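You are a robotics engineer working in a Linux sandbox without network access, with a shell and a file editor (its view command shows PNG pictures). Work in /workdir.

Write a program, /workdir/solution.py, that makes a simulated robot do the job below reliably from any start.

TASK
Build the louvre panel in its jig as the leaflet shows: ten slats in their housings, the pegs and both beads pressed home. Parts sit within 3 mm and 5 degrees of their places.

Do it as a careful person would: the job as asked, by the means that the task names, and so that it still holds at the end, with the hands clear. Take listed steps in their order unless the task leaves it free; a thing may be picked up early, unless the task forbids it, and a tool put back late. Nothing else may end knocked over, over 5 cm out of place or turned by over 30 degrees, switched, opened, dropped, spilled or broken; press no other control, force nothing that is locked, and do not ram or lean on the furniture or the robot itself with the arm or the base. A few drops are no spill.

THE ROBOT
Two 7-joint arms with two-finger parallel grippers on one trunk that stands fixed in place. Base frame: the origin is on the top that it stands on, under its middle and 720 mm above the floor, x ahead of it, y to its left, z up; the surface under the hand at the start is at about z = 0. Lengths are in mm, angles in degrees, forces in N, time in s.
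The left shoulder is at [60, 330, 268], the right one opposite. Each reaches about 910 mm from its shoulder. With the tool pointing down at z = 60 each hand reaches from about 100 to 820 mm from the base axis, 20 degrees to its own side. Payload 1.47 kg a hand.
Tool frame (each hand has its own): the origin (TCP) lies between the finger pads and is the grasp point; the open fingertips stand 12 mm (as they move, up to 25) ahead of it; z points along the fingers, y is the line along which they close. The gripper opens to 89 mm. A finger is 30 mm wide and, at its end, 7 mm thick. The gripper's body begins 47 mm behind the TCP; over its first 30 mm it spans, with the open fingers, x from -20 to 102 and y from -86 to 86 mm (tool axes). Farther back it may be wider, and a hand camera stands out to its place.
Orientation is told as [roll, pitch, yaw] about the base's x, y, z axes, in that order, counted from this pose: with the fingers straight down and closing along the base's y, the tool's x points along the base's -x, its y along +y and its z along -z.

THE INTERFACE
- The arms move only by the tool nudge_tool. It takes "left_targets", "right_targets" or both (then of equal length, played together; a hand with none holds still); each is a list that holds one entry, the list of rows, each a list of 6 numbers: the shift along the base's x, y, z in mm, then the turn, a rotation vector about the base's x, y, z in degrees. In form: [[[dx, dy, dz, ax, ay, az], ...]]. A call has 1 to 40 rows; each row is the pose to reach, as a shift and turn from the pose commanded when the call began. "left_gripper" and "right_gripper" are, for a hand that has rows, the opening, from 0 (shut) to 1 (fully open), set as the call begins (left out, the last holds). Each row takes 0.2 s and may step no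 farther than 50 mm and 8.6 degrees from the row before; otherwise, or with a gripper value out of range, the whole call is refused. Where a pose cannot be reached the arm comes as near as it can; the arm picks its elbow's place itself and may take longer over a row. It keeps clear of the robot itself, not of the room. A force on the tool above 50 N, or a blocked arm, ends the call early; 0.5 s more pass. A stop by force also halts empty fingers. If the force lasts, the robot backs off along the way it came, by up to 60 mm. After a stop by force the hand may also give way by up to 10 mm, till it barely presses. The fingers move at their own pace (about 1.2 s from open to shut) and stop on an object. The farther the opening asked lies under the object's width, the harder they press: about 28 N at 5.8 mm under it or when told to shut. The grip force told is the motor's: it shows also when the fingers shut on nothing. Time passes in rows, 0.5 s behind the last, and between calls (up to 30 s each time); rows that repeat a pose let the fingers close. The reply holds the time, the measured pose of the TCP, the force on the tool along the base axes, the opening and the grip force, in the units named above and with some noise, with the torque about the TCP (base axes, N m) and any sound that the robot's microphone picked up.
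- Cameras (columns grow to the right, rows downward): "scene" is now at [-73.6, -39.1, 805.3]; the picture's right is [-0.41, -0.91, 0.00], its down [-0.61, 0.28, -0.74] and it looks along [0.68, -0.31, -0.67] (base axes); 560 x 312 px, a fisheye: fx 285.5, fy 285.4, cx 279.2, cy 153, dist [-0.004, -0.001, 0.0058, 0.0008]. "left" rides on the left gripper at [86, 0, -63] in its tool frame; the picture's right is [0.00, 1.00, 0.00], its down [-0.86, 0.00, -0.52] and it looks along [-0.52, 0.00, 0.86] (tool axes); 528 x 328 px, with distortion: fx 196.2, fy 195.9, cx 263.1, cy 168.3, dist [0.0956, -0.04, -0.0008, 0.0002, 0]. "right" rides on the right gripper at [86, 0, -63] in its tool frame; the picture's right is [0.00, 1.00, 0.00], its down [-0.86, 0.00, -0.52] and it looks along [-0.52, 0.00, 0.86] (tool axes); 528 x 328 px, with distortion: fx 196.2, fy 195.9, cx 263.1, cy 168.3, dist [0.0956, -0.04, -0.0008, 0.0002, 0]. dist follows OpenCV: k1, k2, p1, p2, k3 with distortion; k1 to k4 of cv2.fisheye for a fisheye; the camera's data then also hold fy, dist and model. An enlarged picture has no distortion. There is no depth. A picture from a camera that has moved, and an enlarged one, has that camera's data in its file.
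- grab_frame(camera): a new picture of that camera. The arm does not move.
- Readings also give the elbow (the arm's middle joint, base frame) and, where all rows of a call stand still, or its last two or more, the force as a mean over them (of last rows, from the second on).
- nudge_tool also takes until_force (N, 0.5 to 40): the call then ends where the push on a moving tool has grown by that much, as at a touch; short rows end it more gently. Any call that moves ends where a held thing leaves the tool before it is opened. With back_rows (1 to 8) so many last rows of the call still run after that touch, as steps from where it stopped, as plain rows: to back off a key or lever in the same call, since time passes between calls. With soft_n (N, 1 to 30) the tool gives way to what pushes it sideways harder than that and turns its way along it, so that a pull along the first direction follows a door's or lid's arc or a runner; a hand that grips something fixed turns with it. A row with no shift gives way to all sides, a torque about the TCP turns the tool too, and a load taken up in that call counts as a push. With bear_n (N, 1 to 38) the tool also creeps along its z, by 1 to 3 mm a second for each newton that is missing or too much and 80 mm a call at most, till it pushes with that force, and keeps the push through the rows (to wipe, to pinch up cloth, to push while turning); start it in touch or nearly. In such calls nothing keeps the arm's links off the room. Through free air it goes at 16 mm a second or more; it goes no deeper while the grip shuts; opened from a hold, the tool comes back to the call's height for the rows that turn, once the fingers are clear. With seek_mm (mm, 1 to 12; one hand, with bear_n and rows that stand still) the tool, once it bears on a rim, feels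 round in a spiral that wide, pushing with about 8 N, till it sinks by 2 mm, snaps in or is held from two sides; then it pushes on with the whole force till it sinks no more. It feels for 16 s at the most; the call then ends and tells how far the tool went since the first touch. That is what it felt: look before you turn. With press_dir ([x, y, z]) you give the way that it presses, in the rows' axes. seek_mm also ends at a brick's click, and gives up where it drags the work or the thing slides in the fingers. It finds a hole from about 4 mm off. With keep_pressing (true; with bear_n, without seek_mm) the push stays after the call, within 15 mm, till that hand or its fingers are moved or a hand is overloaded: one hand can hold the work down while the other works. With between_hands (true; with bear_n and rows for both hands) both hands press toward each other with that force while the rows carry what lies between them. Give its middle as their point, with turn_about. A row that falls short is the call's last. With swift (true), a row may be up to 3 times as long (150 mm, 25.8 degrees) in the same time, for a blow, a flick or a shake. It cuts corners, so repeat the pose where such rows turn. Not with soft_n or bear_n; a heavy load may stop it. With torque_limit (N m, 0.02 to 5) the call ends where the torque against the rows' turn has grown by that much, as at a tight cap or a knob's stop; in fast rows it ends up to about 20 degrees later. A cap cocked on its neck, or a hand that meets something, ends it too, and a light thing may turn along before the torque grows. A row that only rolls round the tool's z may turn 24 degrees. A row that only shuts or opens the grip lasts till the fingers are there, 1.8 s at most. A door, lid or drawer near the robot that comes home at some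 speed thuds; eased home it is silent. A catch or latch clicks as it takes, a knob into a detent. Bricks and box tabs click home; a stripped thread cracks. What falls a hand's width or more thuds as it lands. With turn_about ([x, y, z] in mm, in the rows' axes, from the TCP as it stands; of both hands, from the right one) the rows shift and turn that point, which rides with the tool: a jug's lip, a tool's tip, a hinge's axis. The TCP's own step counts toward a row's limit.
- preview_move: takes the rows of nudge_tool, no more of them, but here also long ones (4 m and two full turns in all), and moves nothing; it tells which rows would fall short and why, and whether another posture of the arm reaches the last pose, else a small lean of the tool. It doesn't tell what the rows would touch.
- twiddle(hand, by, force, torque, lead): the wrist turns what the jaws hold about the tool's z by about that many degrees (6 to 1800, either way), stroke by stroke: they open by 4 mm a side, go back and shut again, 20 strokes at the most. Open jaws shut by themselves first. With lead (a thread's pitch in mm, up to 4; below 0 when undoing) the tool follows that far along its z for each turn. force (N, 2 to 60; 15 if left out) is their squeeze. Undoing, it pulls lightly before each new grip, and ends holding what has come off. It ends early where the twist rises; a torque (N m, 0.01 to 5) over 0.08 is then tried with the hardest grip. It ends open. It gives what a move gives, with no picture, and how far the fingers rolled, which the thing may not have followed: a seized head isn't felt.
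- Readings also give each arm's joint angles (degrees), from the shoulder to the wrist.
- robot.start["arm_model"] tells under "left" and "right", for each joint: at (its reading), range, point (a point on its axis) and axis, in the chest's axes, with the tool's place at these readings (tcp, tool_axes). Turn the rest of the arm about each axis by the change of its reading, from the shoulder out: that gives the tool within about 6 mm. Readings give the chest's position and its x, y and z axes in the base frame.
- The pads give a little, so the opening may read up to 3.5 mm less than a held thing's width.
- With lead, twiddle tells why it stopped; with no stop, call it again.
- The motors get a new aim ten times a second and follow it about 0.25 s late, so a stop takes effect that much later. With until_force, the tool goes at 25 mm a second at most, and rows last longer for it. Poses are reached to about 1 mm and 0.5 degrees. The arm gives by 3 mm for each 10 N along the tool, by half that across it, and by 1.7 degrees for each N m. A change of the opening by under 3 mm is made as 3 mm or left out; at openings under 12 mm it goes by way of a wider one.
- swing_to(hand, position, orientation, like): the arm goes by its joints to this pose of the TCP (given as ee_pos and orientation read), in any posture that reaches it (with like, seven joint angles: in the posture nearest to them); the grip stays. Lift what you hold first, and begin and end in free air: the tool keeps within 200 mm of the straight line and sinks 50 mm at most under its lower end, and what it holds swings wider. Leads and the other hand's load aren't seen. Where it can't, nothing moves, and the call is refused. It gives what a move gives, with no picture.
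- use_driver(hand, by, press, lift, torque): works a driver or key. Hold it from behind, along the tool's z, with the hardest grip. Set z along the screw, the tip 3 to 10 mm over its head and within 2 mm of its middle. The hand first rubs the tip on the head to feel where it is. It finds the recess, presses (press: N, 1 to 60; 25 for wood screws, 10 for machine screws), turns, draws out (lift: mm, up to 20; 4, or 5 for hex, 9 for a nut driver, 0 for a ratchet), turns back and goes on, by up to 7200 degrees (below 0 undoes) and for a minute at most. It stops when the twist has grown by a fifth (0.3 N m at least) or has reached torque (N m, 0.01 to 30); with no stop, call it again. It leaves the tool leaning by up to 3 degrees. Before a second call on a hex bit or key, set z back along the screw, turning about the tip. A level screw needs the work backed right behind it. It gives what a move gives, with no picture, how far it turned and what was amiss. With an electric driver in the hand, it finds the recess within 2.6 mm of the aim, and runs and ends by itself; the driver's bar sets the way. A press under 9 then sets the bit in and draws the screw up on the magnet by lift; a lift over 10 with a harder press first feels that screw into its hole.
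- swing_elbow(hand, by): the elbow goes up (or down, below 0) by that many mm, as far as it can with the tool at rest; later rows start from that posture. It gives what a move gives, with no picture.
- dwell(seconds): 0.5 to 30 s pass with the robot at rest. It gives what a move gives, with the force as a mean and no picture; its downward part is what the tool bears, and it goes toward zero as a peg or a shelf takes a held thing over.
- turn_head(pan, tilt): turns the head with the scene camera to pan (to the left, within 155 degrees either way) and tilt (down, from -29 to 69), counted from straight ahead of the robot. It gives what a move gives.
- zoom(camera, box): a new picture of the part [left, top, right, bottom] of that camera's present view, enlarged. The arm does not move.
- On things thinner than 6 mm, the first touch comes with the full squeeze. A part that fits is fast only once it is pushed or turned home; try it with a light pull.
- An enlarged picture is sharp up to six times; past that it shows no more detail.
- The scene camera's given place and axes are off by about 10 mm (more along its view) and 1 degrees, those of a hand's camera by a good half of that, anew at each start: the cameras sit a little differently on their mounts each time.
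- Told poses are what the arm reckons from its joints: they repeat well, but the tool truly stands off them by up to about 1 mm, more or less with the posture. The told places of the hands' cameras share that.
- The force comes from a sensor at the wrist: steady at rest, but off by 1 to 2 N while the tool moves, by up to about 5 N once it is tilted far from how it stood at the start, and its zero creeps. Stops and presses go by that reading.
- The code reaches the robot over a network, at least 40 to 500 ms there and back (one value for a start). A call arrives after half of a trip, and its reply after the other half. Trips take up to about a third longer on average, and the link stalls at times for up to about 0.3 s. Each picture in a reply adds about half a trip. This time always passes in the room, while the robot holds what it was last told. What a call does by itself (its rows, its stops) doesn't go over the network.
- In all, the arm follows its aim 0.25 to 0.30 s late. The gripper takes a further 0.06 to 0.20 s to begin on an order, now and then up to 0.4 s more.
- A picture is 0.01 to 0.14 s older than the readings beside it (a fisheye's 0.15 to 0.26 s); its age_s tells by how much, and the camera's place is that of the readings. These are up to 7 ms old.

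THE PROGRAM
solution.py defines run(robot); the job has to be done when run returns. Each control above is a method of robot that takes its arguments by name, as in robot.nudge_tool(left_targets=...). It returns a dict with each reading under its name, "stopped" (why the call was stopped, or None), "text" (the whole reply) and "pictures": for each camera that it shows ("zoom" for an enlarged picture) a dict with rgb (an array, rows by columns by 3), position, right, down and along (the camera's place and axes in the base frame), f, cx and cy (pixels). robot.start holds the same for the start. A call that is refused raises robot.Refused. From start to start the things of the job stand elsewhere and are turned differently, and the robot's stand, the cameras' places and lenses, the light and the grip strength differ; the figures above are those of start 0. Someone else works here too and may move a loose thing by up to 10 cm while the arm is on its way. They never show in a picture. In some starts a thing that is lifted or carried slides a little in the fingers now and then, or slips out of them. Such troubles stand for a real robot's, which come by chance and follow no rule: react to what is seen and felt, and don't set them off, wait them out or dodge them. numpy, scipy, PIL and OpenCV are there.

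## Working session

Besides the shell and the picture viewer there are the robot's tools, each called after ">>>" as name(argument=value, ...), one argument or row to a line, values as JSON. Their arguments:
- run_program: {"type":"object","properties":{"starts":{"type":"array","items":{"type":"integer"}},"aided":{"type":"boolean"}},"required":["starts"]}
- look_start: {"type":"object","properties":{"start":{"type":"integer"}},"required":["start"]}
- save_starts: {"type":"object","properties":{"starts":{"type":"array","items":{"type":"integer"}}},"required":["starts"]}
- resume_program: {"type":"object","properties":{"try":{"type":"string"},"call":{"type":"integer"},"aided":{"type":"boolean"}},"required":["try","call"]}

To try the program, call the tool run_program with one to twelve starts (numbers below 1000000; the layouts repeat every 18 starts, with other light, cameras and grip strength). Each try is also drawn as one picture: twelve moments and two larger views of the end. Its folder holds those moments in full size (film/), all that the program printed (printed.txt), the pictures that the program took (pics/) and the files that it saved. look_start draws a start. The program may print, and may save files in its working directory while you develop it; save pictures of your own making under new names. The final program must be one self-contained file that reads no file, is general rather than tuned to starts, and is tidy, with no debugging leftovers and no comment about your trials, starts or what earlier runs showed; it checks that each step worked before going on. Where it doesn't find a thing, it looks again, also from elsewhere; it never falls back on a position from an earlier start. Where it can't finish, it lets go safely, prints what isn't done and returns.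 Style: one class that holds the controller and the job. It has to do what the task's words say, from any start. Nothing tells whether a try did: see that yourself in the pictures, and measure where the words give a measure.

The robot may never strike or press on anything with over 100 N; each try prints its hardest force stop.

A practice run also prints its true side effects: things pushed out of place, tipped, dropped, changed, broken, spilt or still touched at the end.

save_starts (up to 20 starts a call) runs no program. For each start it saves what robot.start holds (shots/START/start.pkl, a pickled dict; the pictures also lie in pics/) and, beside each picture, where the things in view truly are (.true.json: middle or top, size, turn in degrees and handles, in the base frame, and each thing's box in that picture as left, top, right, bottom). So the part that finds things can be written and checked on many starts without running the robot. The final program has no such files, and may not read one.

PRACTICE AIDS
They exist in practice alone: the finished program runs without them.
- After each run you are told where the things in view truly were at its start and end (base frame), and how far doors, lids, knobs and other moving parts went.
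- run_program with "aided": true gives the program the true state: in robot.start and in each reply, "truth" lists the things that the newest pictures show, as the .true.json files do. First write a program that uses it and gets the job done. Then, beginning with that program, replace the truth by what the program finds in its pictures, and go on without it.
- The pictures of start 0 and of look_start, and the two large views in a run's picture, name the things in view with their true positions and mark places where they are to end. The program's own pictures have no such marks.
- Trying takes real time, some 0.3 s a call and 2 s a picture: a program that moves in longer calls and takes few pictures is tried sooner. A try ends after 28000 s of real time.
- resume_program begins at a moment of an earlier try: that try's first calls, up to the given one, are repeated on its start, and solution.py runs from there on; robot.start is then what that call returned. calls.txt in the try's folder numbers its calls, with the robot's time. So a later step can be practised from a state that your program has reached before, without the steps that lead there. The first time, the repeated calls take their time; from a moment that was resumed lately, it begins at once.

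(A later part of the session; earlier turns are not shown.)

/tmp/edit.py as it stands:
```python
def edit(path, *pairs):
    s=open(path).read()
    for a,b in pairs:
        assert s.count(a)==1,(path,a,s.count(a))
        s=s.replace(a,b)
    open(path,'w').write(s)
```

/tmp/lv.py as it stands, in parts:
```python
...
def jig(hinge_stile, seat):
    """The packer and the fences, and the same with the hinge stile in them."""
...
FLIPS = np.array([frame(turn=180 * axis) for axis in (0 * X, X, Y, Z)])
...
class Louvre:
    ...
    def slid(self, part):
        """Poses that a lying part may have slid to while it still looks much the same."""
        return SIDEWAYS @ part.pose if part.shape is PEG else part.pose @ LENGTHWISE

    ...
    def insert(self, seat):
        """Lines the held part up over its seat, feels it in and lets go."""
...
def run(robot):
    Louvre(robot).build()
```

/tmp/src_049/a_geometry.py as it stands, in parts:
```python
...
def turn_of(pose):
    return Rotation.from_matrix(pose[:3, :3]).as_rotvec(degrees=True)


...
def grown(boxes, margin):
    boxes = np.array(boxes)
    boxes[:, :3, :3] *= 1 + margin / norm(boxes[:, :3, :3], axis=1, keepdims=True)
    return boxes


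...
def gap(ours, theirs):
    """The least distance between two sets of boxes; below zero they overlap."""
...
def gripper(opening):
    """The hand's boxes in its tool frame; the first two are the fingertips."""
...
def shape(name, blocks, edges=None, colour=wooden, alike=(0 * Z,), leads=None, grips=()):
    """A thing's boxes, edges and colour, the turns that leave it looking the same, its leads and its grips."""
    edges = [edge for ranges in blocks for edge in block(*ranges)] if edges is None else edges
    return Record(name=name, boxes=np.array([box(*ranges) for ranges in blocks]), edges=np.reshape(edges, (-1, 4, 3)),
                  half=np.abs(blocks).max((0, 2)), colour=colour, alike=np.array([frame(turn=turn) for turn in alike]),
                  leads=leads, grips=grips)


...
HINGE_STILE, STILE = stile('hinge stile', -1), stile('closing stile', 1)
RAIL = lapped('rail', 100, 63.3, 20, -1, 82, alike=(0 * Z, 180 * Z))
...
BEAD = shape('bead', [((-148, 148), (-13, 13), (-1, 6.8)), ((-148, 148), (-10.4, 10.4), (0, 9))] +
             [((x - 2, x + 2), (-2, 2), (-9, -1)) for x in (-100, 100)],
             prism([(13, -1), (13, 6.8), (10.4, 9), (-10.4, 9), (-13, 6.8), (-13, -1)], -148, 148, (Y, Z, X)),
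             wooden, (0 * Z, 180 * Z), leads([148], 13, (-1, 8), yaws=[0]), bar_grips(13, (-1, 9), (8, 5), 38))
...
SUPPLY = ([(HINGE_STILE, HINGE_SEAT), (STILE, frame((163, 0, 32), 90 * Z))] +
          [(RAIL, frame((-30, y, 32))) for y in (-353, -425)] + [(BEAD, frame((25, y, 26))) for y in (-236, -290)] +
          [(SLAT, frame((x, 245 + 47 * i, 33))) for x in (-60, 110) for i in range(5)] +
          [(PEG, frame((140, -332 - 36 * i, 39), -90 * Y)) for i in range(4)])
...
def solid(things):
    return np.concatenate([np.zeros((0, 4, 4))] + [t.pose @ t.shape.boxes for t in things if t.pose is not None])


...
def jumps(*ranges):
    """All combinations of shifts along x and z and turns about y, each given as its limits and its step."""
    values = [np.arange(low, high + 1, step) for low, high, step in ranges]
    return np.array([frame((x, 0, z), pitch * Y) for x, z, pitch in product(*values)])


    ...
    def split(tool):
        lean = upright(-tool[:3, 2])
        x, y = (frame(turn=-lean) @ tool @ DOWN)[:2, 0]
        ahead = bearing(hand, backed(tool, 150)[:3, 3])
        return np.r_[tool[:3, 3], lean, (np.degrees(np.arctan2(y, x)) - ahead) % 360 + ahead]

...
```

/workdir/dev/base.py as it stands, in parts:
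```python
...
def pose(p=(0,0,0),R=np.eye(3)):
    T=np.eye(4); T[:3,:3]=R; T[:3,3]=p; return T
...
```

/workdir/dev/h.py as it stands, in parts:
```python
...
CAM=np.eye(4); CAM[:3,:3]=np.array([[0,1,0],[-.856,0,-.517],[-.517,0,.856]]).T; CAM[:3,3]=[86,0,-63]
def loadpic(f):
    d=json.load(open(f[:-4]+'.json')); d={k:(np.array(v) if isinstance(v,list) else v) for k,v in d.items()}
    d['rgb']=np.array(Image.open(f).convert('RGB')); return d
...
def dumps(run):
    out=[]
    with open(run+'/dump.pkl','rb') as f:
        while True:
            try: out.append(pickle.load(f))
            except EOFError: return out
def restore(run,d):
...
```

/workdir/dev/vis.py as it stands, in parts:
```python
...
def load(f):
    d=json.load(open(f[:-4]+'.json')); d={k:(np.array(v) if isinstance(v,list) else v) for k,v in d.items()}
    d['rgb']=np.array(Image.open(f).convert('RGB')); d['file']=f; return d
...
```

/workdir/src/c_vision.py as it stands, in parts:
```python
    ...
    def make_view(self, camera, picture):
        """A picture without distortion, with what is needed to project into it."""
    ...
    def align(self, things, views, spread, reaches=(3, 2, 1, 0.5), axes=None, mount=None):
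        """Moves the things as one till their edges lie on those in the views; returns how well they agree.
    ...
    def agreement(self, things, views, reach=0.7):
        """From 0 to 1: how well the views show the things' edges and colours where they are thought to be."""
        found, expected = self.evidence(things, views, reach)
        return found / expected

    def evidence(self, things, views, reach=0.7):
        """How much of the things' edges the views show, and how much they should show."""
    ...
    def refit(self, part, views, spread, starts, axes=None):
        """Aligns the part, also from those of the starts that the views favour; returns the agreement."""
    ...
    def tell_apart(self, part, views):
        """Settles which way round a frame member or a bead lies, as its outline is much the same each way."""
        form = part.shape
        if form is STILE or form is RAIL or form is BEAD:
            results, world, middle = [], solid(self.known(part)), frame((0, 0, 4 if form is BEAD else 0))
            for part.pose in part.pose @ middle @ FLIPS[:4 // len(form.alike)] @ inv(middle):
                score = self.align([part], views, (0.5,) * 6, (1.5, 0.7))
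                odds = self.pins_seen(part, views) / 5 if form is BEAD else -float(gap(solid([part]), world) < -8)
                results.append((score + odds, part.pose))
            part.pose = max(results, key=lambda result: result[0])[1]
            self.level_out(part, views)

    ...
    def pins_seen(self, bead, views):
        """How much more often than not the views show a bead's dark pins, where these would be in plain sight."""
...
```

View /workdir/pics/v1.png

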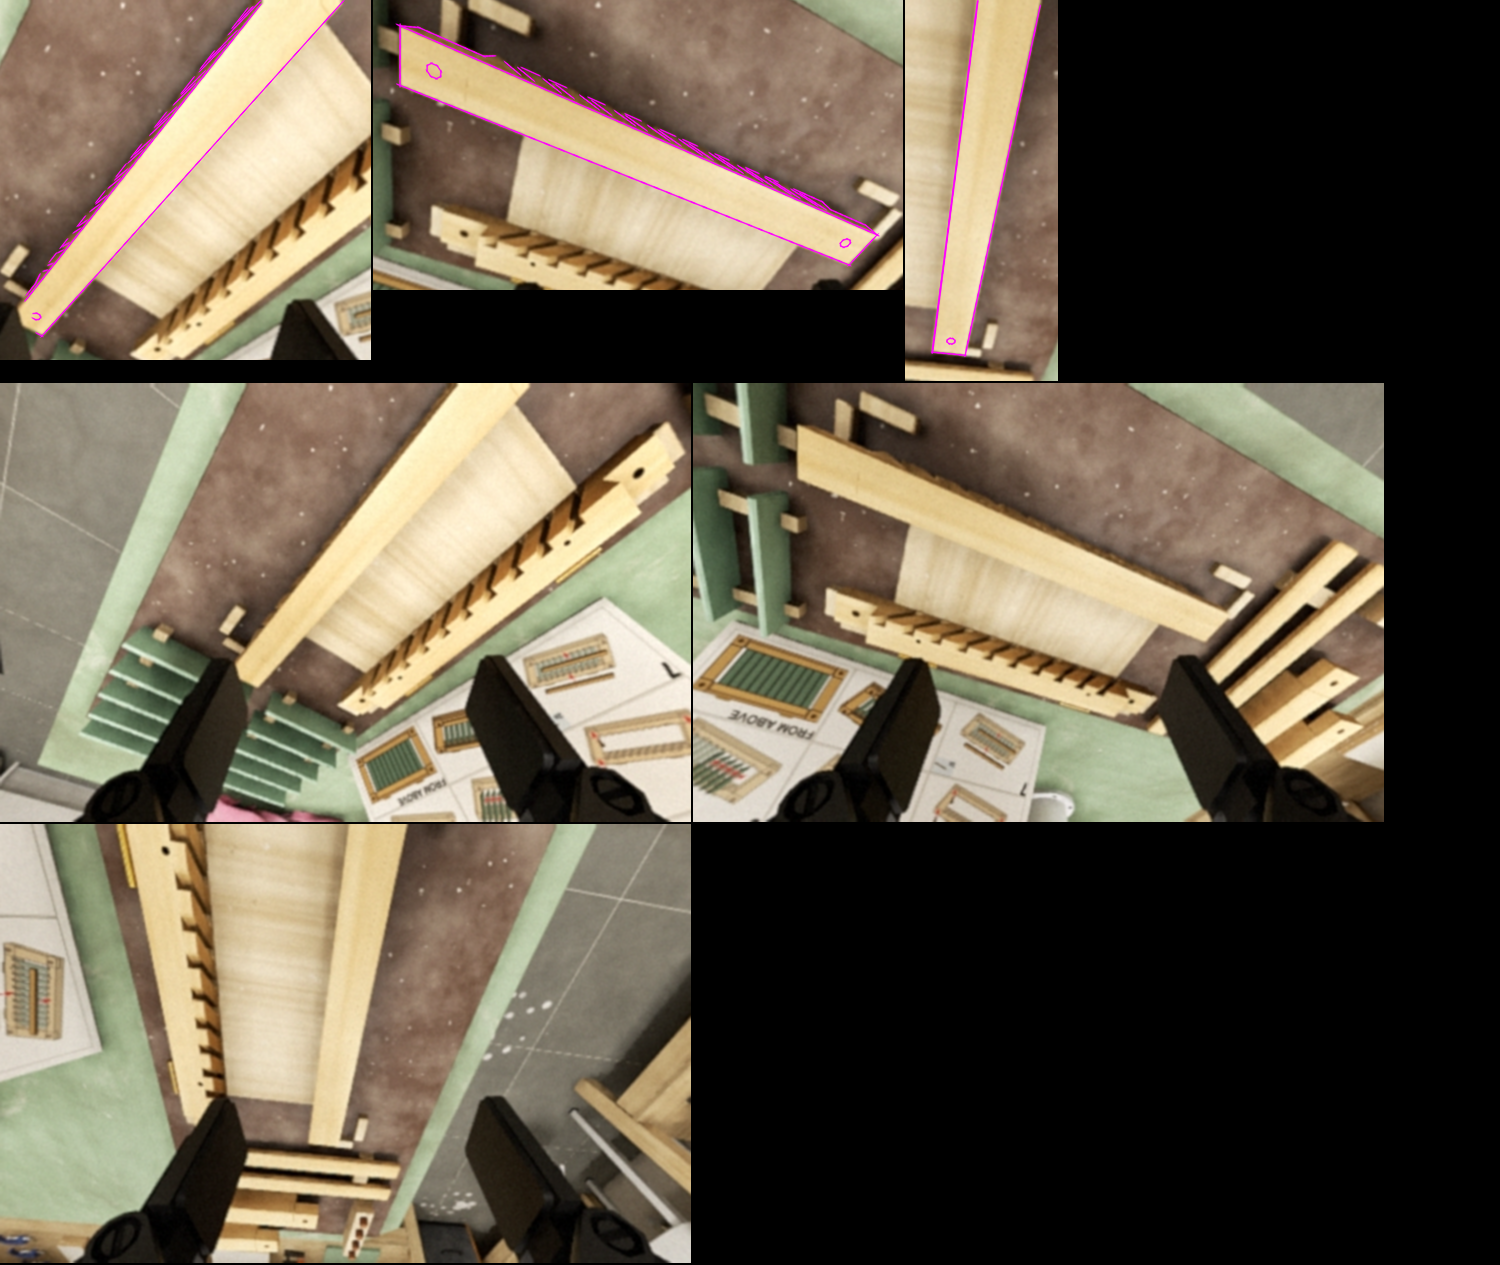

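```bash
cd /workdir; sed -n 238,330p src/a_geometry.py; cat dev/h.py
```

```text
def stile(name, side):
    """A stile with its housings on this side."""
    marks = [edge for end in SIDES for edge in hole((100 * end, 5.2 * side, 17), 2.6, Z)]
    for middle in HOUSINGS:
        near, far = middle + 9.9, middle + 23.2
        marks += line((near, 9 * side, 17), (far, 9 * side, 17), Z, Z)
        for x, wall in ((near, middle - 4.7), (far, middle + 4.7)):
            marks += line((x, 9 * side, 17), (x, 18 * side, 17), Z, Z)
            marks += line((wall - 7, 18 * side, -7), (wall + 11, 18 * side, 11), side * Y, side * Y)
    form = lapped(name, 190, 149.4, 18, 1, 170, marks)
    x, y, z = form.edges[:, 0].T
    mouth = (y == 18 * side) & (z == 17) & (form.edges[:, 1, 0] != 0) & (x > -120) & ((x + 120) % 28 < 17)
    form.edges = form.edges[~mouth]
    return form


def jig(hinge_stile, seat):
    """The packer and the fences, and the same with the hinge stile in them."""
    blocks = [((-63, 63), (-140, 140), (15, 18))]
    for i, j in product(SIDES, SIDES):
        blocks += [((100.6 * i, 112.6 * i), (150 * j, 190 * j), (15, 26.3)),
                   ((66 * i, 100 * i), (190.6 * j, 202.6 * j), (15, 26.3))]
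    bare = shape('jig', blocks)
    loaded = shape('jig', blocks, leads=np.concatenate([leads([140], 63, (15, 18), [0], rolls=[0]) @ frame(turn=90 * Z),
                                                        leads([63], 140, (15, 18), [0], rolls=[0])]))
    edges = hinge_stile.edges @ seat[:3, :3].T
    edges[:, 0] += seat[:3, 3]
    loaded.edges = np.concatenate([bare.edges, edges])
    loaded.boxes = np.concatenate([bare.boxes, seat @ hinge_stile.boxes])
    return bare, loaded


HINGE_STILE, STILE = stile('hinge stile', -1), stile('closing stile', 1)
RAIL = lapped('rail', 100, 63.3, 20, -1, 82, alike=(0 * Z, 180 * Z))
SLAT = shape('slat', [((-72, 72), (-3, 3), (-16.1, 16.1)), ((-72, 72), (-0.8, 0.8), (-18, 18))],
             prism([(3, -16.1), (3, 16.1), (0.8, 18), (-0.8, 18), (-3, 16.1), (-3, -16.1), (-0.8, -18), (0.8, -18)],
                   -72, 72, (Y, Z, X)),
             green, (0 * Z, 180 * X, 180 * Y, 180 * Z), leads([72], 3, (-17, 17), (0, 90), [0]),
             bar_grips(3, (-18, 18), (9, 5), 20))
BEAD = shape('bead', [((-148, 148), (-13, 13), (-1, 6.8)), ((-148, 148), (-10.4, 10.4), (0, 9))] +
             [((x - 2, x + 2), (-2, 2), (-9, -1)) for x in (-100, 100)],
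             prism([(13, -1), (13, 6.8), (10.4, 9), (-10.4, 9), (-13, 6.8), (-13, -1)], -148, 148, (Y, Z, X)),
             wooden, (0 * Z, 180 * Z), leads([148], 13, (-1, 8), yaws=[0]), bar_grips(13, (-1, 9), (8, 5), 38))
PEG = shape('peg', [((-21, 9), (-2.8, 2.8), (-2.8, 2.8)), ((9, 21), (-4.4, 4.4), (-4.4, 4.4))],
            turned([(-21, 0), (-21, 2.4), (-18.8, 3.8), (9, 3.8), (9, 4.9), (10.5, 6.3), (19.4, 6.3),
                    (21, 5.1), (21, 0)]),
            brown, [turn * X for turn in range(0, 360, 15)],
            [frame(turn=yaw * Z) @ frame(turn=-rise * Y) @ frame(-15 * X)
             for rise, step in ((90, 360), (75, 45), (55, 30), (35, 20), (20, 15), (5, 15), (-15, 15))
             for yaw in range(0, 360, step)], peg_grips())
HINGE_SEAT = frame((-82, 0, 32), 90 * Z)
JIG, LOADED_JIG = jig(HINGE_STILE, HINGE_SEAT)
HOLDERS = shape('holders', [((127, 153), (-456, -316), (15, 47.5))] +
                [((x - 10, x + 10), (-306, -220), (15, 25)) for x in (-75, 125)] +
                [((x - 7, x + 7), (228, 450), (15, 26.5)) for x in (-110, -10, 60, 160)])
BOARD = shape('board', [((-141, 192), (-460, 458), (0, 15))])
ROOM = shape('table and leaflet', [((-600, 235), (-560, 700), (-30, 0))] +
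             [((-400, -158 - 19 * i), (-320, 380), (0, 45 * i + 45)) for i in range(6)], [])
TABLE = box((-260, 280), (-580, 640), (-5, 100))


def seat(name, form, place, turn, hover, shorts, opening, play, way=Z, seek=0, aside=0 * Y, snap=0):
    """Where a part belongs in the jig's frame, and how it gets there.

    It is lined up at hover mm along way and felt in, by a spiral as wide as seek or else by steps along its length
    while it keeps aside. It counts as entered within play of the end, is let go with the fingers at that opening one
    of the shorts before the end, and is then pressed home with the force snap if it is a push fit.
    """
    return Record(name=name, shape=form, pose=frame(place, turn), hover=hover, shorts=shorts, opening=opening,
                  play=play, way=way, seek=seek, aside=aside, snap=snap)


SEATS = ([seat('hinge stile', HINGE_STILE, (-82, 0, 32), 90 * Z, 40, (0, 4), 52, 7, seek=3),
          seat('closing stile', STILE, (82, 0, 32), 90 * Z, 20, (0, 4), 52, 7, seek=3)] +
         [seat(f'rail {n + 1}', RAIL, (0, 170 * side, 32), 0 * Z, 30, (0, 4), 54, 10, aside=2 * side * Y)
          for n, side in enumerate((1, -1))] +
         [seat(f'peg {n + 1}', PEG, (x, y, 39), -90 * Y, 50, (12,), 26, 20, seek=3, snap=35)
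          for n, (y, x) in enumerate(product((170, -170), (82, -82)))] +
         [seat(f'slat {n + 1}', SLAT, (0, y, 32), -45 * X, 48, (15, 20, 26, 30), 11, 34, unit(Y + Z))
          for n, y in enumerate(HOUSINGS[::-1])] +
         [seat(f'bead {n + 1}', BEAD, (x, 0, 50), 90 * Z, 18, (0, 3), 42, 6.5, seek=4, snap=36)
          for n, x in enumerate((76.8, -76.8))])
SUPPLY = ([(HINGE_STILE, HINGE_SEAT), (STILE, frame((163, 0, 32), 90 * Z))] +
          [(RAIL, frame((-30, y, 32))) for y in (-353, -425)] + [(BEAD, frame((25, y, 26))) for y in (-236, -290)] +
          [(SLAT, frame((x, 245 + 47 * i, 33))) for x in (-60, 110) for i in range(5)] +
          [(PEG, frame((140, -332 - 36 * i, 39), -90 * Y)) for i in range(4)])


def ends_of(part):
    return apply(part.pose, np.outer(SIDES, part.shape.half * X))


import sys,os,glob,json,pickle,time
import numpy as np
from PIL import Image
np.set_printoptions(precision=2,suppress=True,linewidth=200)
src=''.join(open(f).read() for f in sorted(glob.glob('/workdir/src/[a-y]_*.py')))
open('/tmp/lv.py','w').write(src); sys.path.insert(0,'/tmp')
from lv import *
CAM=np.eye(4); CAM[:3,:3]=np.array([[0,1,0],[-.856,0,-.517],[-.517,0,.856]]).T; CAM[:3,3]=[86,0,-63]
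def loadpic(f):
    d=json.load(open(f[:-4]+'.json')); d={k:(np.array(v) if isinstance(v,list) else v) for k,v in d.items()}
    d['rgb']=np.array(Image.open(f).convert('RGB')); return d
def loadview(L,f,hand=None,opening=88.8):
    p=loadpic(f); T=frame(p['position']); T[:3,:3]=np.c_[p['right'],p['down'],p['along']]
    v=L.make_view(hand or ('left' if 'left' in os.path.basename(f) else 'right'),p,T@inv(CAM),opening); v.file=f; return v
def overlay(L,view,things,scale=2,crop=None,colors=((255,0,255),(0,0,255),(255,0,0),(0,200,0))):
    im=cv2.resize(view.image.clip(0,255).astype(np.uint8),None,fx=scale,fy=scale,interpolation=cv2.INTER_CUBIC)
    al=[]
    for i,(t,e) in enumerate(zip(things,L.visible(things,view))):
        if not len(e): continue
        P=apply(t.pose,e[:,0]); W=e[:,1]@t.pose[:3,:3].T
        a=(L.project(view,P-W*.7)[0]+.5)*scale-.5; b=(L.project(view,P+W*.7)[0]+.5)*scale-.5; al.append(a)
        for p,q in zip(a,b): cv2.line(im,tuple((p*16).astype(int)),tuple((q*16).astype(int)),colors[i%len(colors)],1,cv2.LINE_AA,4)
    if crop is not None and al:
        al=np.concatenate(al); lo=np.maximum(al.min(0)-crop,0).astype(int); hi=(al.max(0)+crop).astype(int); im=im[lo[1]:hi[1],lo[0]:hi[0]]
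    return im
def sheet(ims,out,W=1600):
    rows=[];cur=[];w=0
    for im in ims:
        if im.shape[1]>W: im=cv2.resize(im,None,fx=W/im.shape[1],fy=W/im.shape[1],interpolation=cv2.INTER_AREA)
        if w+im.shape[1]>W: rows.append(cur);cur=[];w=0
        cur.append(im);w+=im.shape[1]+2
    rows.append(cur); H=sum(max(i.shape[0] for i in r)+2 for r in rows); S=np.zeros((H,W,3),np.uint8); y=0
    for r in rows:
        x=0
        for im in r: S[y:y+im.shape[0],x:x+im.shape[1]]=im[:,:W-x]; x+=im.shape[1]+2
        y+=max(i.shape[0] for i in r)+2
    Image.fromarray(S).save(out)
def six(T): return np.r_[T[:3,3],turn_of(T)]
def nominalF(start):
    k=start%18; return np.array([497,-127,0.])+{4:[0,-100,0],17:[0,-100,0],14:[0,-50,0],10:[-50,250,0]}.get(k,[0,0,0])

def dumps(run):
    out=[]
    with open(run+'/dump.pkl','rb') as f:
        while True:
            try: out.append(pickle.load(f))
            except EOFError: return out
def restore(run,d):
    class R: Refused=KeyError; start=pickle.load(open('/workdir/shots/1/start.pkl','rb'))
    L=Louvre(R); L.put_jig(d['jig']); L.mount=d['mount']; L.cast=d['cast']
    L.parts=[Record(shape=f,pose=p,seat=next((s for s in SEATS if s.name==n),None)) for (f,_),(p,n) in zip(SUPPLY,d['parts'])]
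    fs=sorted((f for f in glob.glob(run+'/pics/*.png') if not os.path.basename(f).startswith('000_') and not f.endswith('_scene.png')),key=lambda f:int(os.path.basename(f).split('_')[0]))
    vs=[]
    for h,i,g in d['views']:
        v=L.make_view(h,loadpic(fs[i])); v.gripper=g.astype(float); v.file=fs[i]; vs.append(v)
    return L,L.parts[d['part']],vs
```

```bash
cd /workdir; grep -n "LENGTHWISE\b.*=\|^IN_SEAT\|^SIDEWAYS\|^IN_FINGERS\|^LYING" src/a_geometry.py; cat dev/edit.py; python3 - <<'E'
import sys; sys.path.insert(0,'dev')
from edit import edit
edit('src/c_vision.py',('''as its outline is much the same each way."""
''','''as its outline is much the same each way.

        A member's plain face has few edges to miss, so the edges that are found count for more than their share.
        """
'''),('''                score = self.align([part], views, (0.5,) * 6, (1.5, 0.7))
                odds = self.pins_seen(part, views) / 5 if form is BEAD else -float(gap(solid([part]), world) < -8)
                results.append((score + odds, part.pose))
''','''                if form is BEAD:
                    score = self.align([part], views, (0.5,) * 6, (1.5, 0.7)) + self.pins_seen(part, views) / 5
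                else:
                    self.refit(part, views, (1,) * 6, self.slid(part))
                    found, expected = self.evidence([part], views)
                    score = found - expected * (0.2 if gap(solid([part]), world) > -8 else 1)
                results.append((score, part.pose))
'''))
E
cat dev/z_log.py; ls runs | tail -30 | tr '\n' ' '
```

```text
394:LYING = (3, 3, 0.4, 0.3, 0.3, 2)
396:LENGTHWISE = jumps((-100, 100, 4), (0, 0, 1), (0, 0, 1))
397:SIDEWAYS = np.array([frame((x, y, 0)) for x, y in product(range(-9, 10, 3), repeat=2)])
398:IN_FINGERS = np.concatenate([jumps((0, 0, 1), (-4, 8, 4), (-42, 42, 3)), jumps((-24, 24, 4), (0, 0, 1), (0, 0, 1))])
399:IN_SEAT = jumps((0, 0, 1), (0, 36, 3), (-12, 12, 4))
def edit(path, *pairs):
    s=open(path).read()
    for a,b in pairs:
        assert s.count(a)==1,(path,a,s.count(a))
        s=s.replace(a,b)
    open(path,'w').write(s)


# ---- development only ----
import sys, time, functools, traceback, pickle
np.set_printoptions(precision=1, suppress=True, linewidth=220)
_depth = [0]
def _six(T): return np.r_[T[:3, 3], turn_of(T)]
def _say(*a): print(' ' * _depth[0] + ' '.join(str(x) for x in a), file=_LOG)
def _true(self, part):
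    ts = [t for t in getattr(self, '_truth', []) if part.shape.name.split()[-1] in t['name'] and (('hinge' in t['name']) == ('hinge' in part.shape.name))]
    if not ts or part.pose is None: return ''
    t = min(ts, key=lambda t: norm(np.array(t['centre']) - part.pose[:3, 3]))
    return 'err %s yaw %s tilt %s' % (part.pose[:3, 3] - t['centre'], t.get('yaw'), t.get('tilt'))
def _desc(x):
    if isinstance(x, Record):
        if hasattr(x, 'hand') and hasattr(x, 'part'): return '%s %s %s w%.0f o%.0f of %s' % (x.hand, 'grip' if x.exact else 'PINCH', _six(x.pose @ DOWN), x.width, x.opening, _desc(x.part))
        if hasattr(x, 'hover'): return x.name
        if hasattr(x, 'shape'): return '%s@%s' % (x.shape.name, None if x.pose is None else _six(x.pose))
        return '.'
    if isinstance(x, list): return '[%d]' % len(x)
    if isinstance(x, np.ndarray): return str(_six(x)) if x.shape == (4, 4) else (str(x) if x.size < 7 else '..')
    if isinstance(x, float): return '%.2f' % x
    return str(x)
def _wrap(name, before=True, after=None):
    f = getattr(Louvre, name)
    @functools.wraps(f)
    def g(self, *a, **k):
        if before: _say('>', name, *map(_desc, a), 't=%.0f' % self.reading['clock'])
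        _depth[0] += 1; t0 = time.process_time()
        try: r = f(self, *a, **k)
        except RuntimeError as e:
            if before: _say('!!', name, e)
            raise
        finally: _depth[0] -= 1
        if after: after(self, r, time.process_time() - t0, *a, **k)
        return r
    setattr(Louvre, name, g)
for _n in ('pick', 'hand_over', 'insert', 'lay_down', 'press', 'find', 'fill', 'drag', 'pry'): _wrap(_n)
_wrap('calibrate', True, lambda s, r, t, h: _say('mount', r, _six(s.mount[h]), 'jig', _six(s.jig.pose), 'cast', s.cast[h] * 100))
_wrap('calibrate_head', False, lambda s, r, t: _say('head', _six(s.mount['scene']), s.cast['scene'] * 100, '%.1fs' % t))
_wrap('search', False, lambda s, r, t, p, v, *a: _say('search %.2f' % r, _desc(p), _true(s, p) if p.shape is not LOADED_JIG else '', '%.1fs' % t))
_wrap('refit', False, lambda s, r, t, p, v, *a: _say('refit %.2f last %.2f' % (r, s.agreement([p], v[-1:])), _desc(p), _true(s, p), '#%d' % s._calls))
_wrap('track_load', False, lambda s, r, t: _say(' held', _six(s.hold.pose @ DOWN)))
_wrap('track_frame', False, lambda s, r, t, *a: _say('frame %.2f' % r, np.round(_six(s.jig.pose)[[0, 1, 5]], 2).tolist()))
_wrap('take_stock', True, lambda s, r, t: _say('stock missing', [p.shape.name for p in s.loose() if p.pose is None], '%.1fs' % t))
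_wrap('inspect', True, lambda s, r, t, seats: _say('unfilled', [x.name for x in seats if not s.filled(x)]))
_wrap('plan', False, lambda s, r, t, p, seat: (len(r) != 1 or t > 2) and _say('plan', _desc(p), '%.1fs' % t, *['\n      %s %s w%.0f' % (h.hand, _six(h.pose @ DOWN), h.width) for h in r]))
_wrap('check_seat', False, lambda s, r, t, p, seat, h: _say('height %.1f' % s.height(p, seat), s.entered(p, seat), 'yaw %.0f' % turn_of(p.pose)[2]))
def _called(s, r, t, control, **k):
    s._calls = getattr(s, '_calls', 0) + 1
    if r.get('truth') is not None and control == 'grab_frame': s._truth = r['truth']
    if control == 'swing_to': _say('SWING', k['hand'], r[k['hand'] + '_joint angles'], r['stopped'])
    if control == 'nudge_tool':
        h = 'left' if 'left_targets' in k else 'right'
        J = np.round(r[h + '_joint angles']).astype(int)
        extra = [l for l in r['text'].split('\n') if not l.startswith(('left', 'right', 'chest', 'head', 'clock', 'stopped', 'hardest', 'stops so far'))]
        opts = {a: b for a, b in k.items() if a in ('until_force', 'bear_n', 'seek_mm')}
        if opts or r['stopped'] or extra or J[1] > 49 or J[5] < 12 or abs(J[6]) > 165 or k.get(h + '_gripper') == 0:
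            _say('.', '#%d' % s._calls, h[0], opts or '', r[h + '_ee_pos'], 'F', r[h + '_contact_force'], 'T', r[h + '_torque'], 'w', r[h + '_grip_width'], 'J', J.tolist(),
                 (r['stopped'] or '').replace('stopped in ', '').replace('the force on the tool changed by as much as was asked', 'TOUCH')[:70], extra or '')
_wrap('call', False, _called)
_pics = [0]
def _made(s, r, t, *a): r.index = _pics[0]; _pics[0] += 1
_wrap('make_view', False, _made)
_FORMS = [HINGE_STILE, STILE, RAIL, SLAT, BEAD, PEG]
def _dumping(name):
    f = getattr(Louvre, name)
    def g(self, part, views, *a, **k):
        if self.parts and any(part is p for p in self.parts):
            with open('dump.pkl', 'ab') as out:
                pickle.dump(dict(name=name, call=self._calls, mount=self.mount, cast=self.cast, jig=self.jig.pose, part=[p is part for p in self.parts].index(True),
                                 parts=[(p.pose, p.seat and p.seat.name) for p in self.parts], views=[(v.camera, v.index, v.gripper.astype(np.float32)) for v in views],
                                 args=a[:1], pose=part.pose, truth=getattr(self, '_truth', None), held=bool(self.hold)), out)
        return f(self, part, views, *a, **k)
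    setattr(Louvre, name, g)
_dumping('search'); _dumping('refit')
def run(robot):
    global _LOG
    _LOG = open('log.txt', 'w', buffering=1)
    if 'scene' not in robot.start.get('pictures', {}) or 'left_ee_pos' not in robot.start:
        robot.start = {**robot.dwell(seconds=0.5), 'pictures': {'scene': None}}
    L = Louvre(robot)
    try: _main(L)
    except Exception:
        traceback.print_exc(file=_LOG); print(traceback.format_exc()[-600:])
    _say('END t=%.0f calls %d cpu %.0f' % (L.reading['clock'], L._calls, time.process_time()))
def _main(L): L.build()
039_start59 039_start60 039_start64 039_start68 041_start59 042_start58 043_start61 043_start62 043_start63 043_start65 043_start66 043_start82 044_start10 044_start12 044_start14 044_start82 045_start61 045_start62 045_start63 045_start65 045_start66 045_start82 046_start62 046_start65 047_start65 048_start65 049_start69 049_start70 049_start71 049_start77 
```

```bash
cd /workdir; python3 - <<'E'
import sys; sys.path.insert(0,'dev')
from edit import edit
edit('src/c_vision.py',("self.refit(part, views, (1,) * 6, self.slid(part))","self.refit(part, views, (1,) * 6, part.pose @ WITHIN_PITCH)"))
edit('src/a_geometry.py',("LENGTHWISE = jumps((-100, 100, 4), (0, 0, 1), (0, 0, 1))\n","LENGTHWISE = jumps((-100, 100, 4), (0, 0, 1), (0, 0, 1))\nWITHIN_PITCH = jumps((-28, 28, 4), (0, 0, 1), (0, 0, 1))\n"))
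E
cat > dev/r3.py <<'E'
from h import *
from multiprocessing import Pool
def cases(run):
    out=[]
    try: D=dumps(run)
    except Exception: return out
    done=False
    for d in D:
        form=SUPPLY[d['part']][0]
        if d['name']=='refit' and form in (STILE,RAIL) and d['args'] and tuple(d['args'][0])==(1,1,4,1,1,1):
            try: L,p,vs=restore(run,d)
            except Exception: continue
            p.pose=d['pose']; L.refit(p,vs,(1,1,4,1,1,1),p.pose[None]); base=p.pose; t0=time.time()
            L.tell_apart(p,vs); ch=inv(base)@p.pose
            ts=[t for t in (d['truth'] or []) if ('closing' if form is STILE else 'rail') in t['name'] and norm(np.array(t['centre'])-base[:3,3])<45]
            out.append((run[-11:],d['call'],form.name,'seat',np.round(norm(ch[:3,3]),1),np.round(norm(turn_of(ch))),ts and (np.round(norm(base[:3,3]-ts[0]['centre']),1),np.round(norm(p.pose[:3,3]-ts[0]['centre']),1)),round(time.time()-t0,1)))
        if not done and d['name']=='refit' and d['call']<60:
            done=True
            try: L,p,vs=restore(run,d)
            except Exception: continue
            fs=sorted((f for f in glob.glob(run+'/pics/*.png') if not os.path.basename(f).startswith('000_') and not f.endswith('_scene.png')),key=lambda f:int(os.path.basename(f).split('_')[0]))
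            z=[i for i,f in enumerate(fs) if 'zoom' in f][0]
            vs=[]
            for f in fs[z-6:z]:
                h='left' if 'left' in os.path.basename(f) else 'right'; pic=loadpic(f); v=L.make_view(h,pic)
                T=v.told@inv(CAM); v.gripper=grown(T@gripper(88.8)[:-1],2); vs.append(v)
            for p in L.parts:
                if p.shape in (STILE,RAIL) and p.pose is not None:
                    base=p.pose; t0=time.time(); L.tell_apart(p,vs); ch=inv(base)@p.pose
                    out.append((run[-11:],d['call'],p.shape.name,'stock',np.round(norm(ch[:3,3]),1),np.round(norm(turn_of(ch))),round(L.agreement([p],vs),2),round(time.time()-t0,1)))
    return out
if __name__=='__main__':
    with Pool(2) as P: R=sum(P.map(cases,[r for r in sorted(glob.glob('/workdir/runs/0[34]*')) if os.path.exists(r+'/dump.pkl') and r.split('/')[-1][:3] not in ('042','040','041','047','048')],1),[])
    pickle.dump(R,open('/tmp/r3.pkl','wb'))
    for kind in ('seat','stock'):
        rs=[r for r in R if r[3]==kind]; print(kind,len(rs),'shift pct',np.percentile([r[4] for r in rs],[50,90,100]),'time',np.mean([r[-1] for r in rs]))
        for r in rs:
            if r[4]>1.0 or r[5]>3: print('  ',*r)
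E
time python3 dev/r3.py 2>&1 | tail -40
```

```text
   031_start21 44 rail stock 1.3 1.0 0.81 1.1
   031_start24 44 closing stile stock 1.3 0.0 0.56 2.2
   031_start24 44 rail stock 1.2 0.0 0.76 1.1
   031_start24 44 rail stock 1.5 0.0 0.72 1.3
   031_start25 46 closing stile stock 1.6 1.0 0.58 2.3
   031_start25 46 rail stock 1.4 2.0 0.7 1.3
   031_start27 44 rail stock 21.2 1.0 0.82 0.6
   031_start32 45 closing stile stock 1.7 1.0 0.52 1.7
   031_start32 45 rail stock 1.3 2.0 0.69 1.1
   032_start21 11 closing stile stock 1.9 180.0 0.51 1.7
   032_start21 11 rail stock 1.5 179.0 0.75 0.4
   032_start21 11 rail stock 1.8 180.0 0.51 0.7
   033_start37 44 rail stock 1.1 0.0 0.81 1.3
   033_start41 44 rail stock 1.4 0.0 0.79 1.1
   033_start50 45 closing stile stock 1.9 0.0 0.63 2.2
   034_start40 26 closing stile stock 1.9 180.0 0.63 1.7
   034_start40 26 rail stock 1.6 180.0 0.67 0.9
   035_start50 12 closing stile stock 0.7 180.0 0.73 1.4
   035_start50 12 rail stock 0.7 180.0 0.74 0.7
   038_start55 46 closing stile stock 1.8 0.0 0.59 1.8
   038_start55 46 rail stock 1.5 0.0 0.76 1.0
   038_start56 45 closing stile stock 1.9 0.0 0.58 1.8
   038_start56 45 rail stock 1.1 2.0 0.71 1.0
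   038_start57 46 closing stile stock 1.4 1.0 0.63 0.9
   038_start57 46 rail stock 1.8 0.0 0.79 1.1
   039_start58 45 rail stock 1.4 2.0 0.67 1.2
   039_start58 45 rail stock 1.2 1.0 0.68 1.3
   039_start60 44 rail stock 1.2 0.0 0.8 1.1
   039_start68 46 closing stile stock 1.3 180.0 0.53 2.2
   045_start61 44 rail stock 28.4 0.0 0.42 0.7
   045_start62 44 closing stile stock 1.3 0.0 0.56 2.0
   045_start62 44 rail stock 1.5 0.0 0.78 1.2
   045_start62 44 rail stock 1.1 1.0 0.72 1.3
   045_start63 44 rail stock 21.7 0.0 0.77 0.8
   045_start66 51 closing stile stock 1.3 0.0 0.67 3.0
   045_start82 43 rail stock 1.2 1.0 0.68 1.1
   046_start62 44 closing stile stock 1.3 180.0 0.68 1.1
   046_start65 45 rail stock 1.4 0.0 0.78 1.2
   049_start77 44 closing stile stock 3.5 1.0 0.57 1.9
   049_start77 44 rail stock 2.2 0.0 0.74 1.1
real	2m4.002s
user	3m59.802s
sys	0m0.863s
```

```bash
cd /workdir; python3 - <<'E'
import pickle,numpy as np
R=pickle.load(open('/tmp/r3.pkl','rb'))
for kind in ('seat','stock'):
    rs=[r for r in R if r[3]==kind]; print(kind,len(rs),'shift pct',np.percentile([r[4] for r in rs],[50,90,100]),'time',np.mean([r[-1] for r in rs]))
    for r in rs:
        if (kind=='seat' and r[4]>1.0) or r[4]>3 or r[5]>3: print('  ',*r)
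rs=[r for r in R if r[3]=='seat' and r[6]]
print(np.mean([r[6] for r in rs],0),np.max([r[6] for r in rs],0))
E
for r in 039_start68 046_start62 045_start61 031_start27; do echo $r; grep -n "take_stock\|stock missing\|> pick\|search\|refit" runs/$r/log.txt | head -5 | cut -c1-200; done
```

```text
seat 127 shift pct [0.1  0.24 0.5 ] time 0.3543307086614174
stock 133 shift pct [ 0.8  1.8 28.4] time 1.3533834586466165
   030_start27 44 rail stock 21.6 1.0 0.82 0.7
   031_start27 44 rail stock 21.2 1.0 0.82 0.6
   032_start21 11 closing stile stock 1.9 180.0 0.51 1.7
   032_start21 11 rail stock 1.5 179.0 0.75 0.4
   032_start21 11 rail stock 1.8 180.0 0.51 0.7
   034_start40 26 closing stile stock 1.9 180.0 0.63 1.7
   034_start40 26 rail stock 1.6 180.0 0.67 0.9
   035_start50 12 closing stile stock 0.7 180.0 0.73 1.4
   035_start50 12 rail stock 0.7 180.0 0.74 0.7
   039_start68 46 closing stile stock 1.3 180.0 0.53 2.2
   045_start61 44 rail stock 28.4 0.0 0.42 0.7
   045_start63 44 rail stock 21.7 0.0 0.77 0.8
   046_start62 44 closing stile stock 1.3 180.0 0.68 1.1
   049_start77 44 closing stile stock 3.5 1.0 0.57 1.9
[1.19212598 1.24330709] [2.4 2.5]
039_start68
1:search 0.61 jig@[ 506.2 -180.5   -3.    -0.    -0.7    0. ]  0.6s
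6:> take_stock t=58
7: search 0.72 rail@[ 447.  -535.8   32.1    0.1    1.6  171.2] err [ 1.  -0.8  0.1] yaw 81.0 tilt 0 7.0s
8: refit 0.78 last 0.73 rail@[ 447.1 -535.3   32.2   -0.3   -1.3  171.2] err [ 1.1 -0.3  0.2] yaw 81.0 tilt 0 #46
9:stock missing [] 9.2s
046_start62
1:search 0.64 jig@[ 487.9 -128.9    5.5    0.     0.9   -0.6]  0.6s
6:> take_stock t=59
7: search 0.80 rail@[ 416.  -562.3   31.2   -0.1   -1.  -173.6] err [ 0.   0.7 -0.8] yaw -83.0 tilt 0 7.5s
8: refit 0.81 last 0.77 rail@[ 416.8 -562.5   32.2    0.1    0.2 -173.5] err [0.8 0.5 0.2] yaw -83.0 tilt 0 #44
9: search 0.54 bead@[ 524.9 -424.6   24.7   -2.     1.    -5.4] err [  2.9 -61.6  -1.3] yaw -180.0 tilt 0 4.2s
045_start61
1:search 0.57 jig@[ 504.9 -125.1    5.6    0.3   -0.9    0.1]  0.6s
6:> take_stock t=55
7:stock missing [] 1.9s
11: > pick right grip [  0.   0.  22.   0.   0. 180.] w36 o54 of closing stile@[ 660.9 -127.9   32.3   -0.2   -0.2   90. ] t=85
12:  refit 0.74 last 0.74 closing stile@[ 661.7 -127.9   32.4   -0.2   -0.2   89.7] err [ 1.7 -0.9  0.4] yaw 90.0 tilt 0 #44
031_start27
1:search 0.63 jig@[ 497.7 -125.9   -6.1    0.    -0.4    0.6]  0.5s
6:> take_stock t=55
7:stock missing [] 1.6s
11: > pick right grip [  0.   0.  22.   0.   0. 180.] w36 o54 of closing stile@[ 659.8 -127.1   32.5    0.2    0.3   90. ] t=84
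12:  refit 0.78 last 0.78 closing stile@[ 659.9 -126.8   32.3    0.1    0.2   90.1] err [-0.1  0.2  0.3] yaw 90.0 tilt 0 #44
```

```bash
cd /workdir; cat > dev/r4.py <<'E'
from h import *
from multiprocessing import Pool
def cases(run):
    try: D=dumps(run)
    except Exception: return []
    lines=open(run+'/log.txt').read().split('\n')
    if not lines[0].startswith('search') or sum('calibrate' in l for l in lines[:8])!=2 or not any('take_stock' in l for l in lines[:6]): return []
    d=D[0]
    L,p,vs=restore(run,d)
    fs=sorted((f for f in glob.glob(run+'/pics/*.png') if not os.path.basename(f).startswith('000_') and not f.endswith('_scene.png')),key=lambda f:int(os.path.basename(f).split('_')[0]))
    vs=[]
    for f in fs[9:15]:
        h='left' if 'left' in os.path.basename(f) else 'right'; v=L.make_view(h,loadpic(f))
        T=v.told@inv(CAM); v.gripper=grown(T@gripper(88.8)[:-1],2); vs.append(v)
    p=L.parts[1]
    if p.pose is None or norm(p.pose[:3,3]-(L.jig.pose@SUPPLY[1][1])[:3,3])>5: return []
    base=p.pose; rows=[]
    for f in FLIPS:
        p.pose=base@f; L.refit(p,vs,(1,)*6,p.pose@WITHIN_PITCH); rows.append(L.evidence([p],vs))
    rows=np.array(rows); a=rows[:,0]/rows[:,1]; b=(rows[:,0]-.2*rows[:,1])/rows[:,1].mean()
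    return [(run[-11:],np.round(a,2),np.round(b,2),round(a[0]-a[1:].max(),2),round(b[0]-b[1:].max(),2))]
if __name__=='__main__':
    with Pool(2) as P: R=sum(P.map(cases,[r for r in sorted(glob.glob('/workdir/runs/0[34]*')) if os.path.exists(r+'/dump.pkl')],1),[])
    for r in sorted(R,key=lambda r:r[4])[:8]: print(*r)
    print(len(R),np.percentile([r[3] for r in R],[0,10,50]),np.percentile([r[4] for r in R],[0,10,50]))
E
time python3 dev/r4.py 2>&1 | tail -40
```

```text
038_start55 [0.53 0.44 0.45 0.43] [0.41 0.17 0.3  0.2 ] 0.07 0.11
045_start63 [0.49 0.42 0.42 0.4 ] [0.36 0.16 0.25 0.17] 0.07 0.11
031_start25 [0.46 0.44 0.36 0.42] [0.33 0.18 0.16 0.21] 0.02 0.12
038_start57 [0.56 0.51 0.48 0.46] [0.45 0.22 0.33 0.23] 0.05 0.12
045_start62 [0.5  0.44 0.45 0.4 ] [0.39 0.17 0.28 0.17] 0.06 0.12
031_start31 [0.57 0.55 0.49 0.5 ] [0.47 0.25 0.33 0.26] 0.02 0.13
049_start77 [0.45 0.36 0.4  0.38] [0.34 0.11 0.21 0.16] 0.05 0.13
031_start21 [0.61 0.55 0.52 0.49] [0.51 0.25 0.37 0.25] 0.06 0.14
38 [0.02 0.03 0.06] [0.11 0.12 0.19]
real	1m8.007s
user	2m11.821s
sys	0m0.937s
```

```bash
cd /workdir; cat dev/z_drop.py; cat src/b_class.py; ./build.sh dev/z_log.py dev/z_drop.py
```

```text
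import random
_rng = random.Random()
_P = {'closing stile': 0.4, 'rail': 0.4, 'peg': 0.45, 'slat': 0.45, 'bead': 0.6, 'hinge stile': 0}
_call0 = Louvre.call
def _call(self, control, **k):
    h = self.hold and self.hold.hand
    if control == 'nudge_tool' and h and h + '_targets' in k and len(k) == 1:
        rows, part = k[h + '_targets'][0], self.hold.part
        if not hasattr(self.hold, 'fuse'):
            part.drops = getattr(part, 'drops', 0)
            self.hold.fuse = _rng.randint(4, 36) if _rng.random() < _P[part.shape.name] * 0.5 ** part.drops else 1e9
        if self.hold.fuse <= len(rows):
            part.drops += 1
            _call0(self, control, **{h + '_targets': [rows[:max(self.hold.fuse, 1)]]})
            _say('DROP', _desc(part))
            _call0(self, control, **{h + '_targets': [[[0] * 6] * 2], h + '_gripper': min((self.width(h) + 14) / 88.8, 1)})
            return {**self.reading, 'stopped': 'the held thing left the tool'}
        self.hold.fuse -= len(rows)
    return _call0(self, control, **k)
Louvre.call = _call


class Louvre:
    """The controller of the two arms and the job that they do."""

    SEEN = 0.33      # the agreement from which a thing counts as seen where it was expected
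    FOUND = 0.45     # the same for a thing that was searched for
    GLIMPSED = 0.15  # the same for a peg in the shade between the fingers

    def __init__(self, robot):
        self.robot, self.reading = robot, robot.start
        self.troubles = RuntimeError, ValueError, robot.Refused
        self.aim = {hand: self.tool(hand) for hand in OTHER}
        self.samples = dict.fromkeys(OTHER, 1)
        self.mount = {camera: np.eye(4) for camera in (*OTHER, 'scene')}
        self.cast = {camera: np.zeros(2) for camera in self.mount}
        self.overview = robot.start['pictures']['scene']
        self.jig = Record(shape=JIG, pose=None)
        self.bench = [Record(shape=form, pose=None) for form in (HOLDERS, BOARD, ROOM)]
        self.parts = []
        self.hold = self.latest = None
        self.snapped = self.balked = False
        self.snags, self.shoves = [], 0

    def known(self, *but):
        """The things whose poses are known, but for these."""
        return [t for t in [self.jig, *self.bench, *self.parts] if t.pose is not None and not any(t is b for b in but)]

    def loose(self, form=None):
        return [part for part in self.parts if part.seat is None and (form is None or part.shape is form)]

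    def filled(self, seat):
        return any(part.seat is seat for part in self.parts)

    def on_board(self, points):
        return abs(apply(inv(self.jig.pose @ BOARD.boxes[0]), points)[..., :2]).max() < 1

    def lose(self, part):
        """Forgets the part's pose but for where to begin looking."""
        part.last, part.pose, part.seat = part.pose, None, None
        part.sought, part.phantoms, part.likeliest = False, [], (0, None)

1728 solution.py
```

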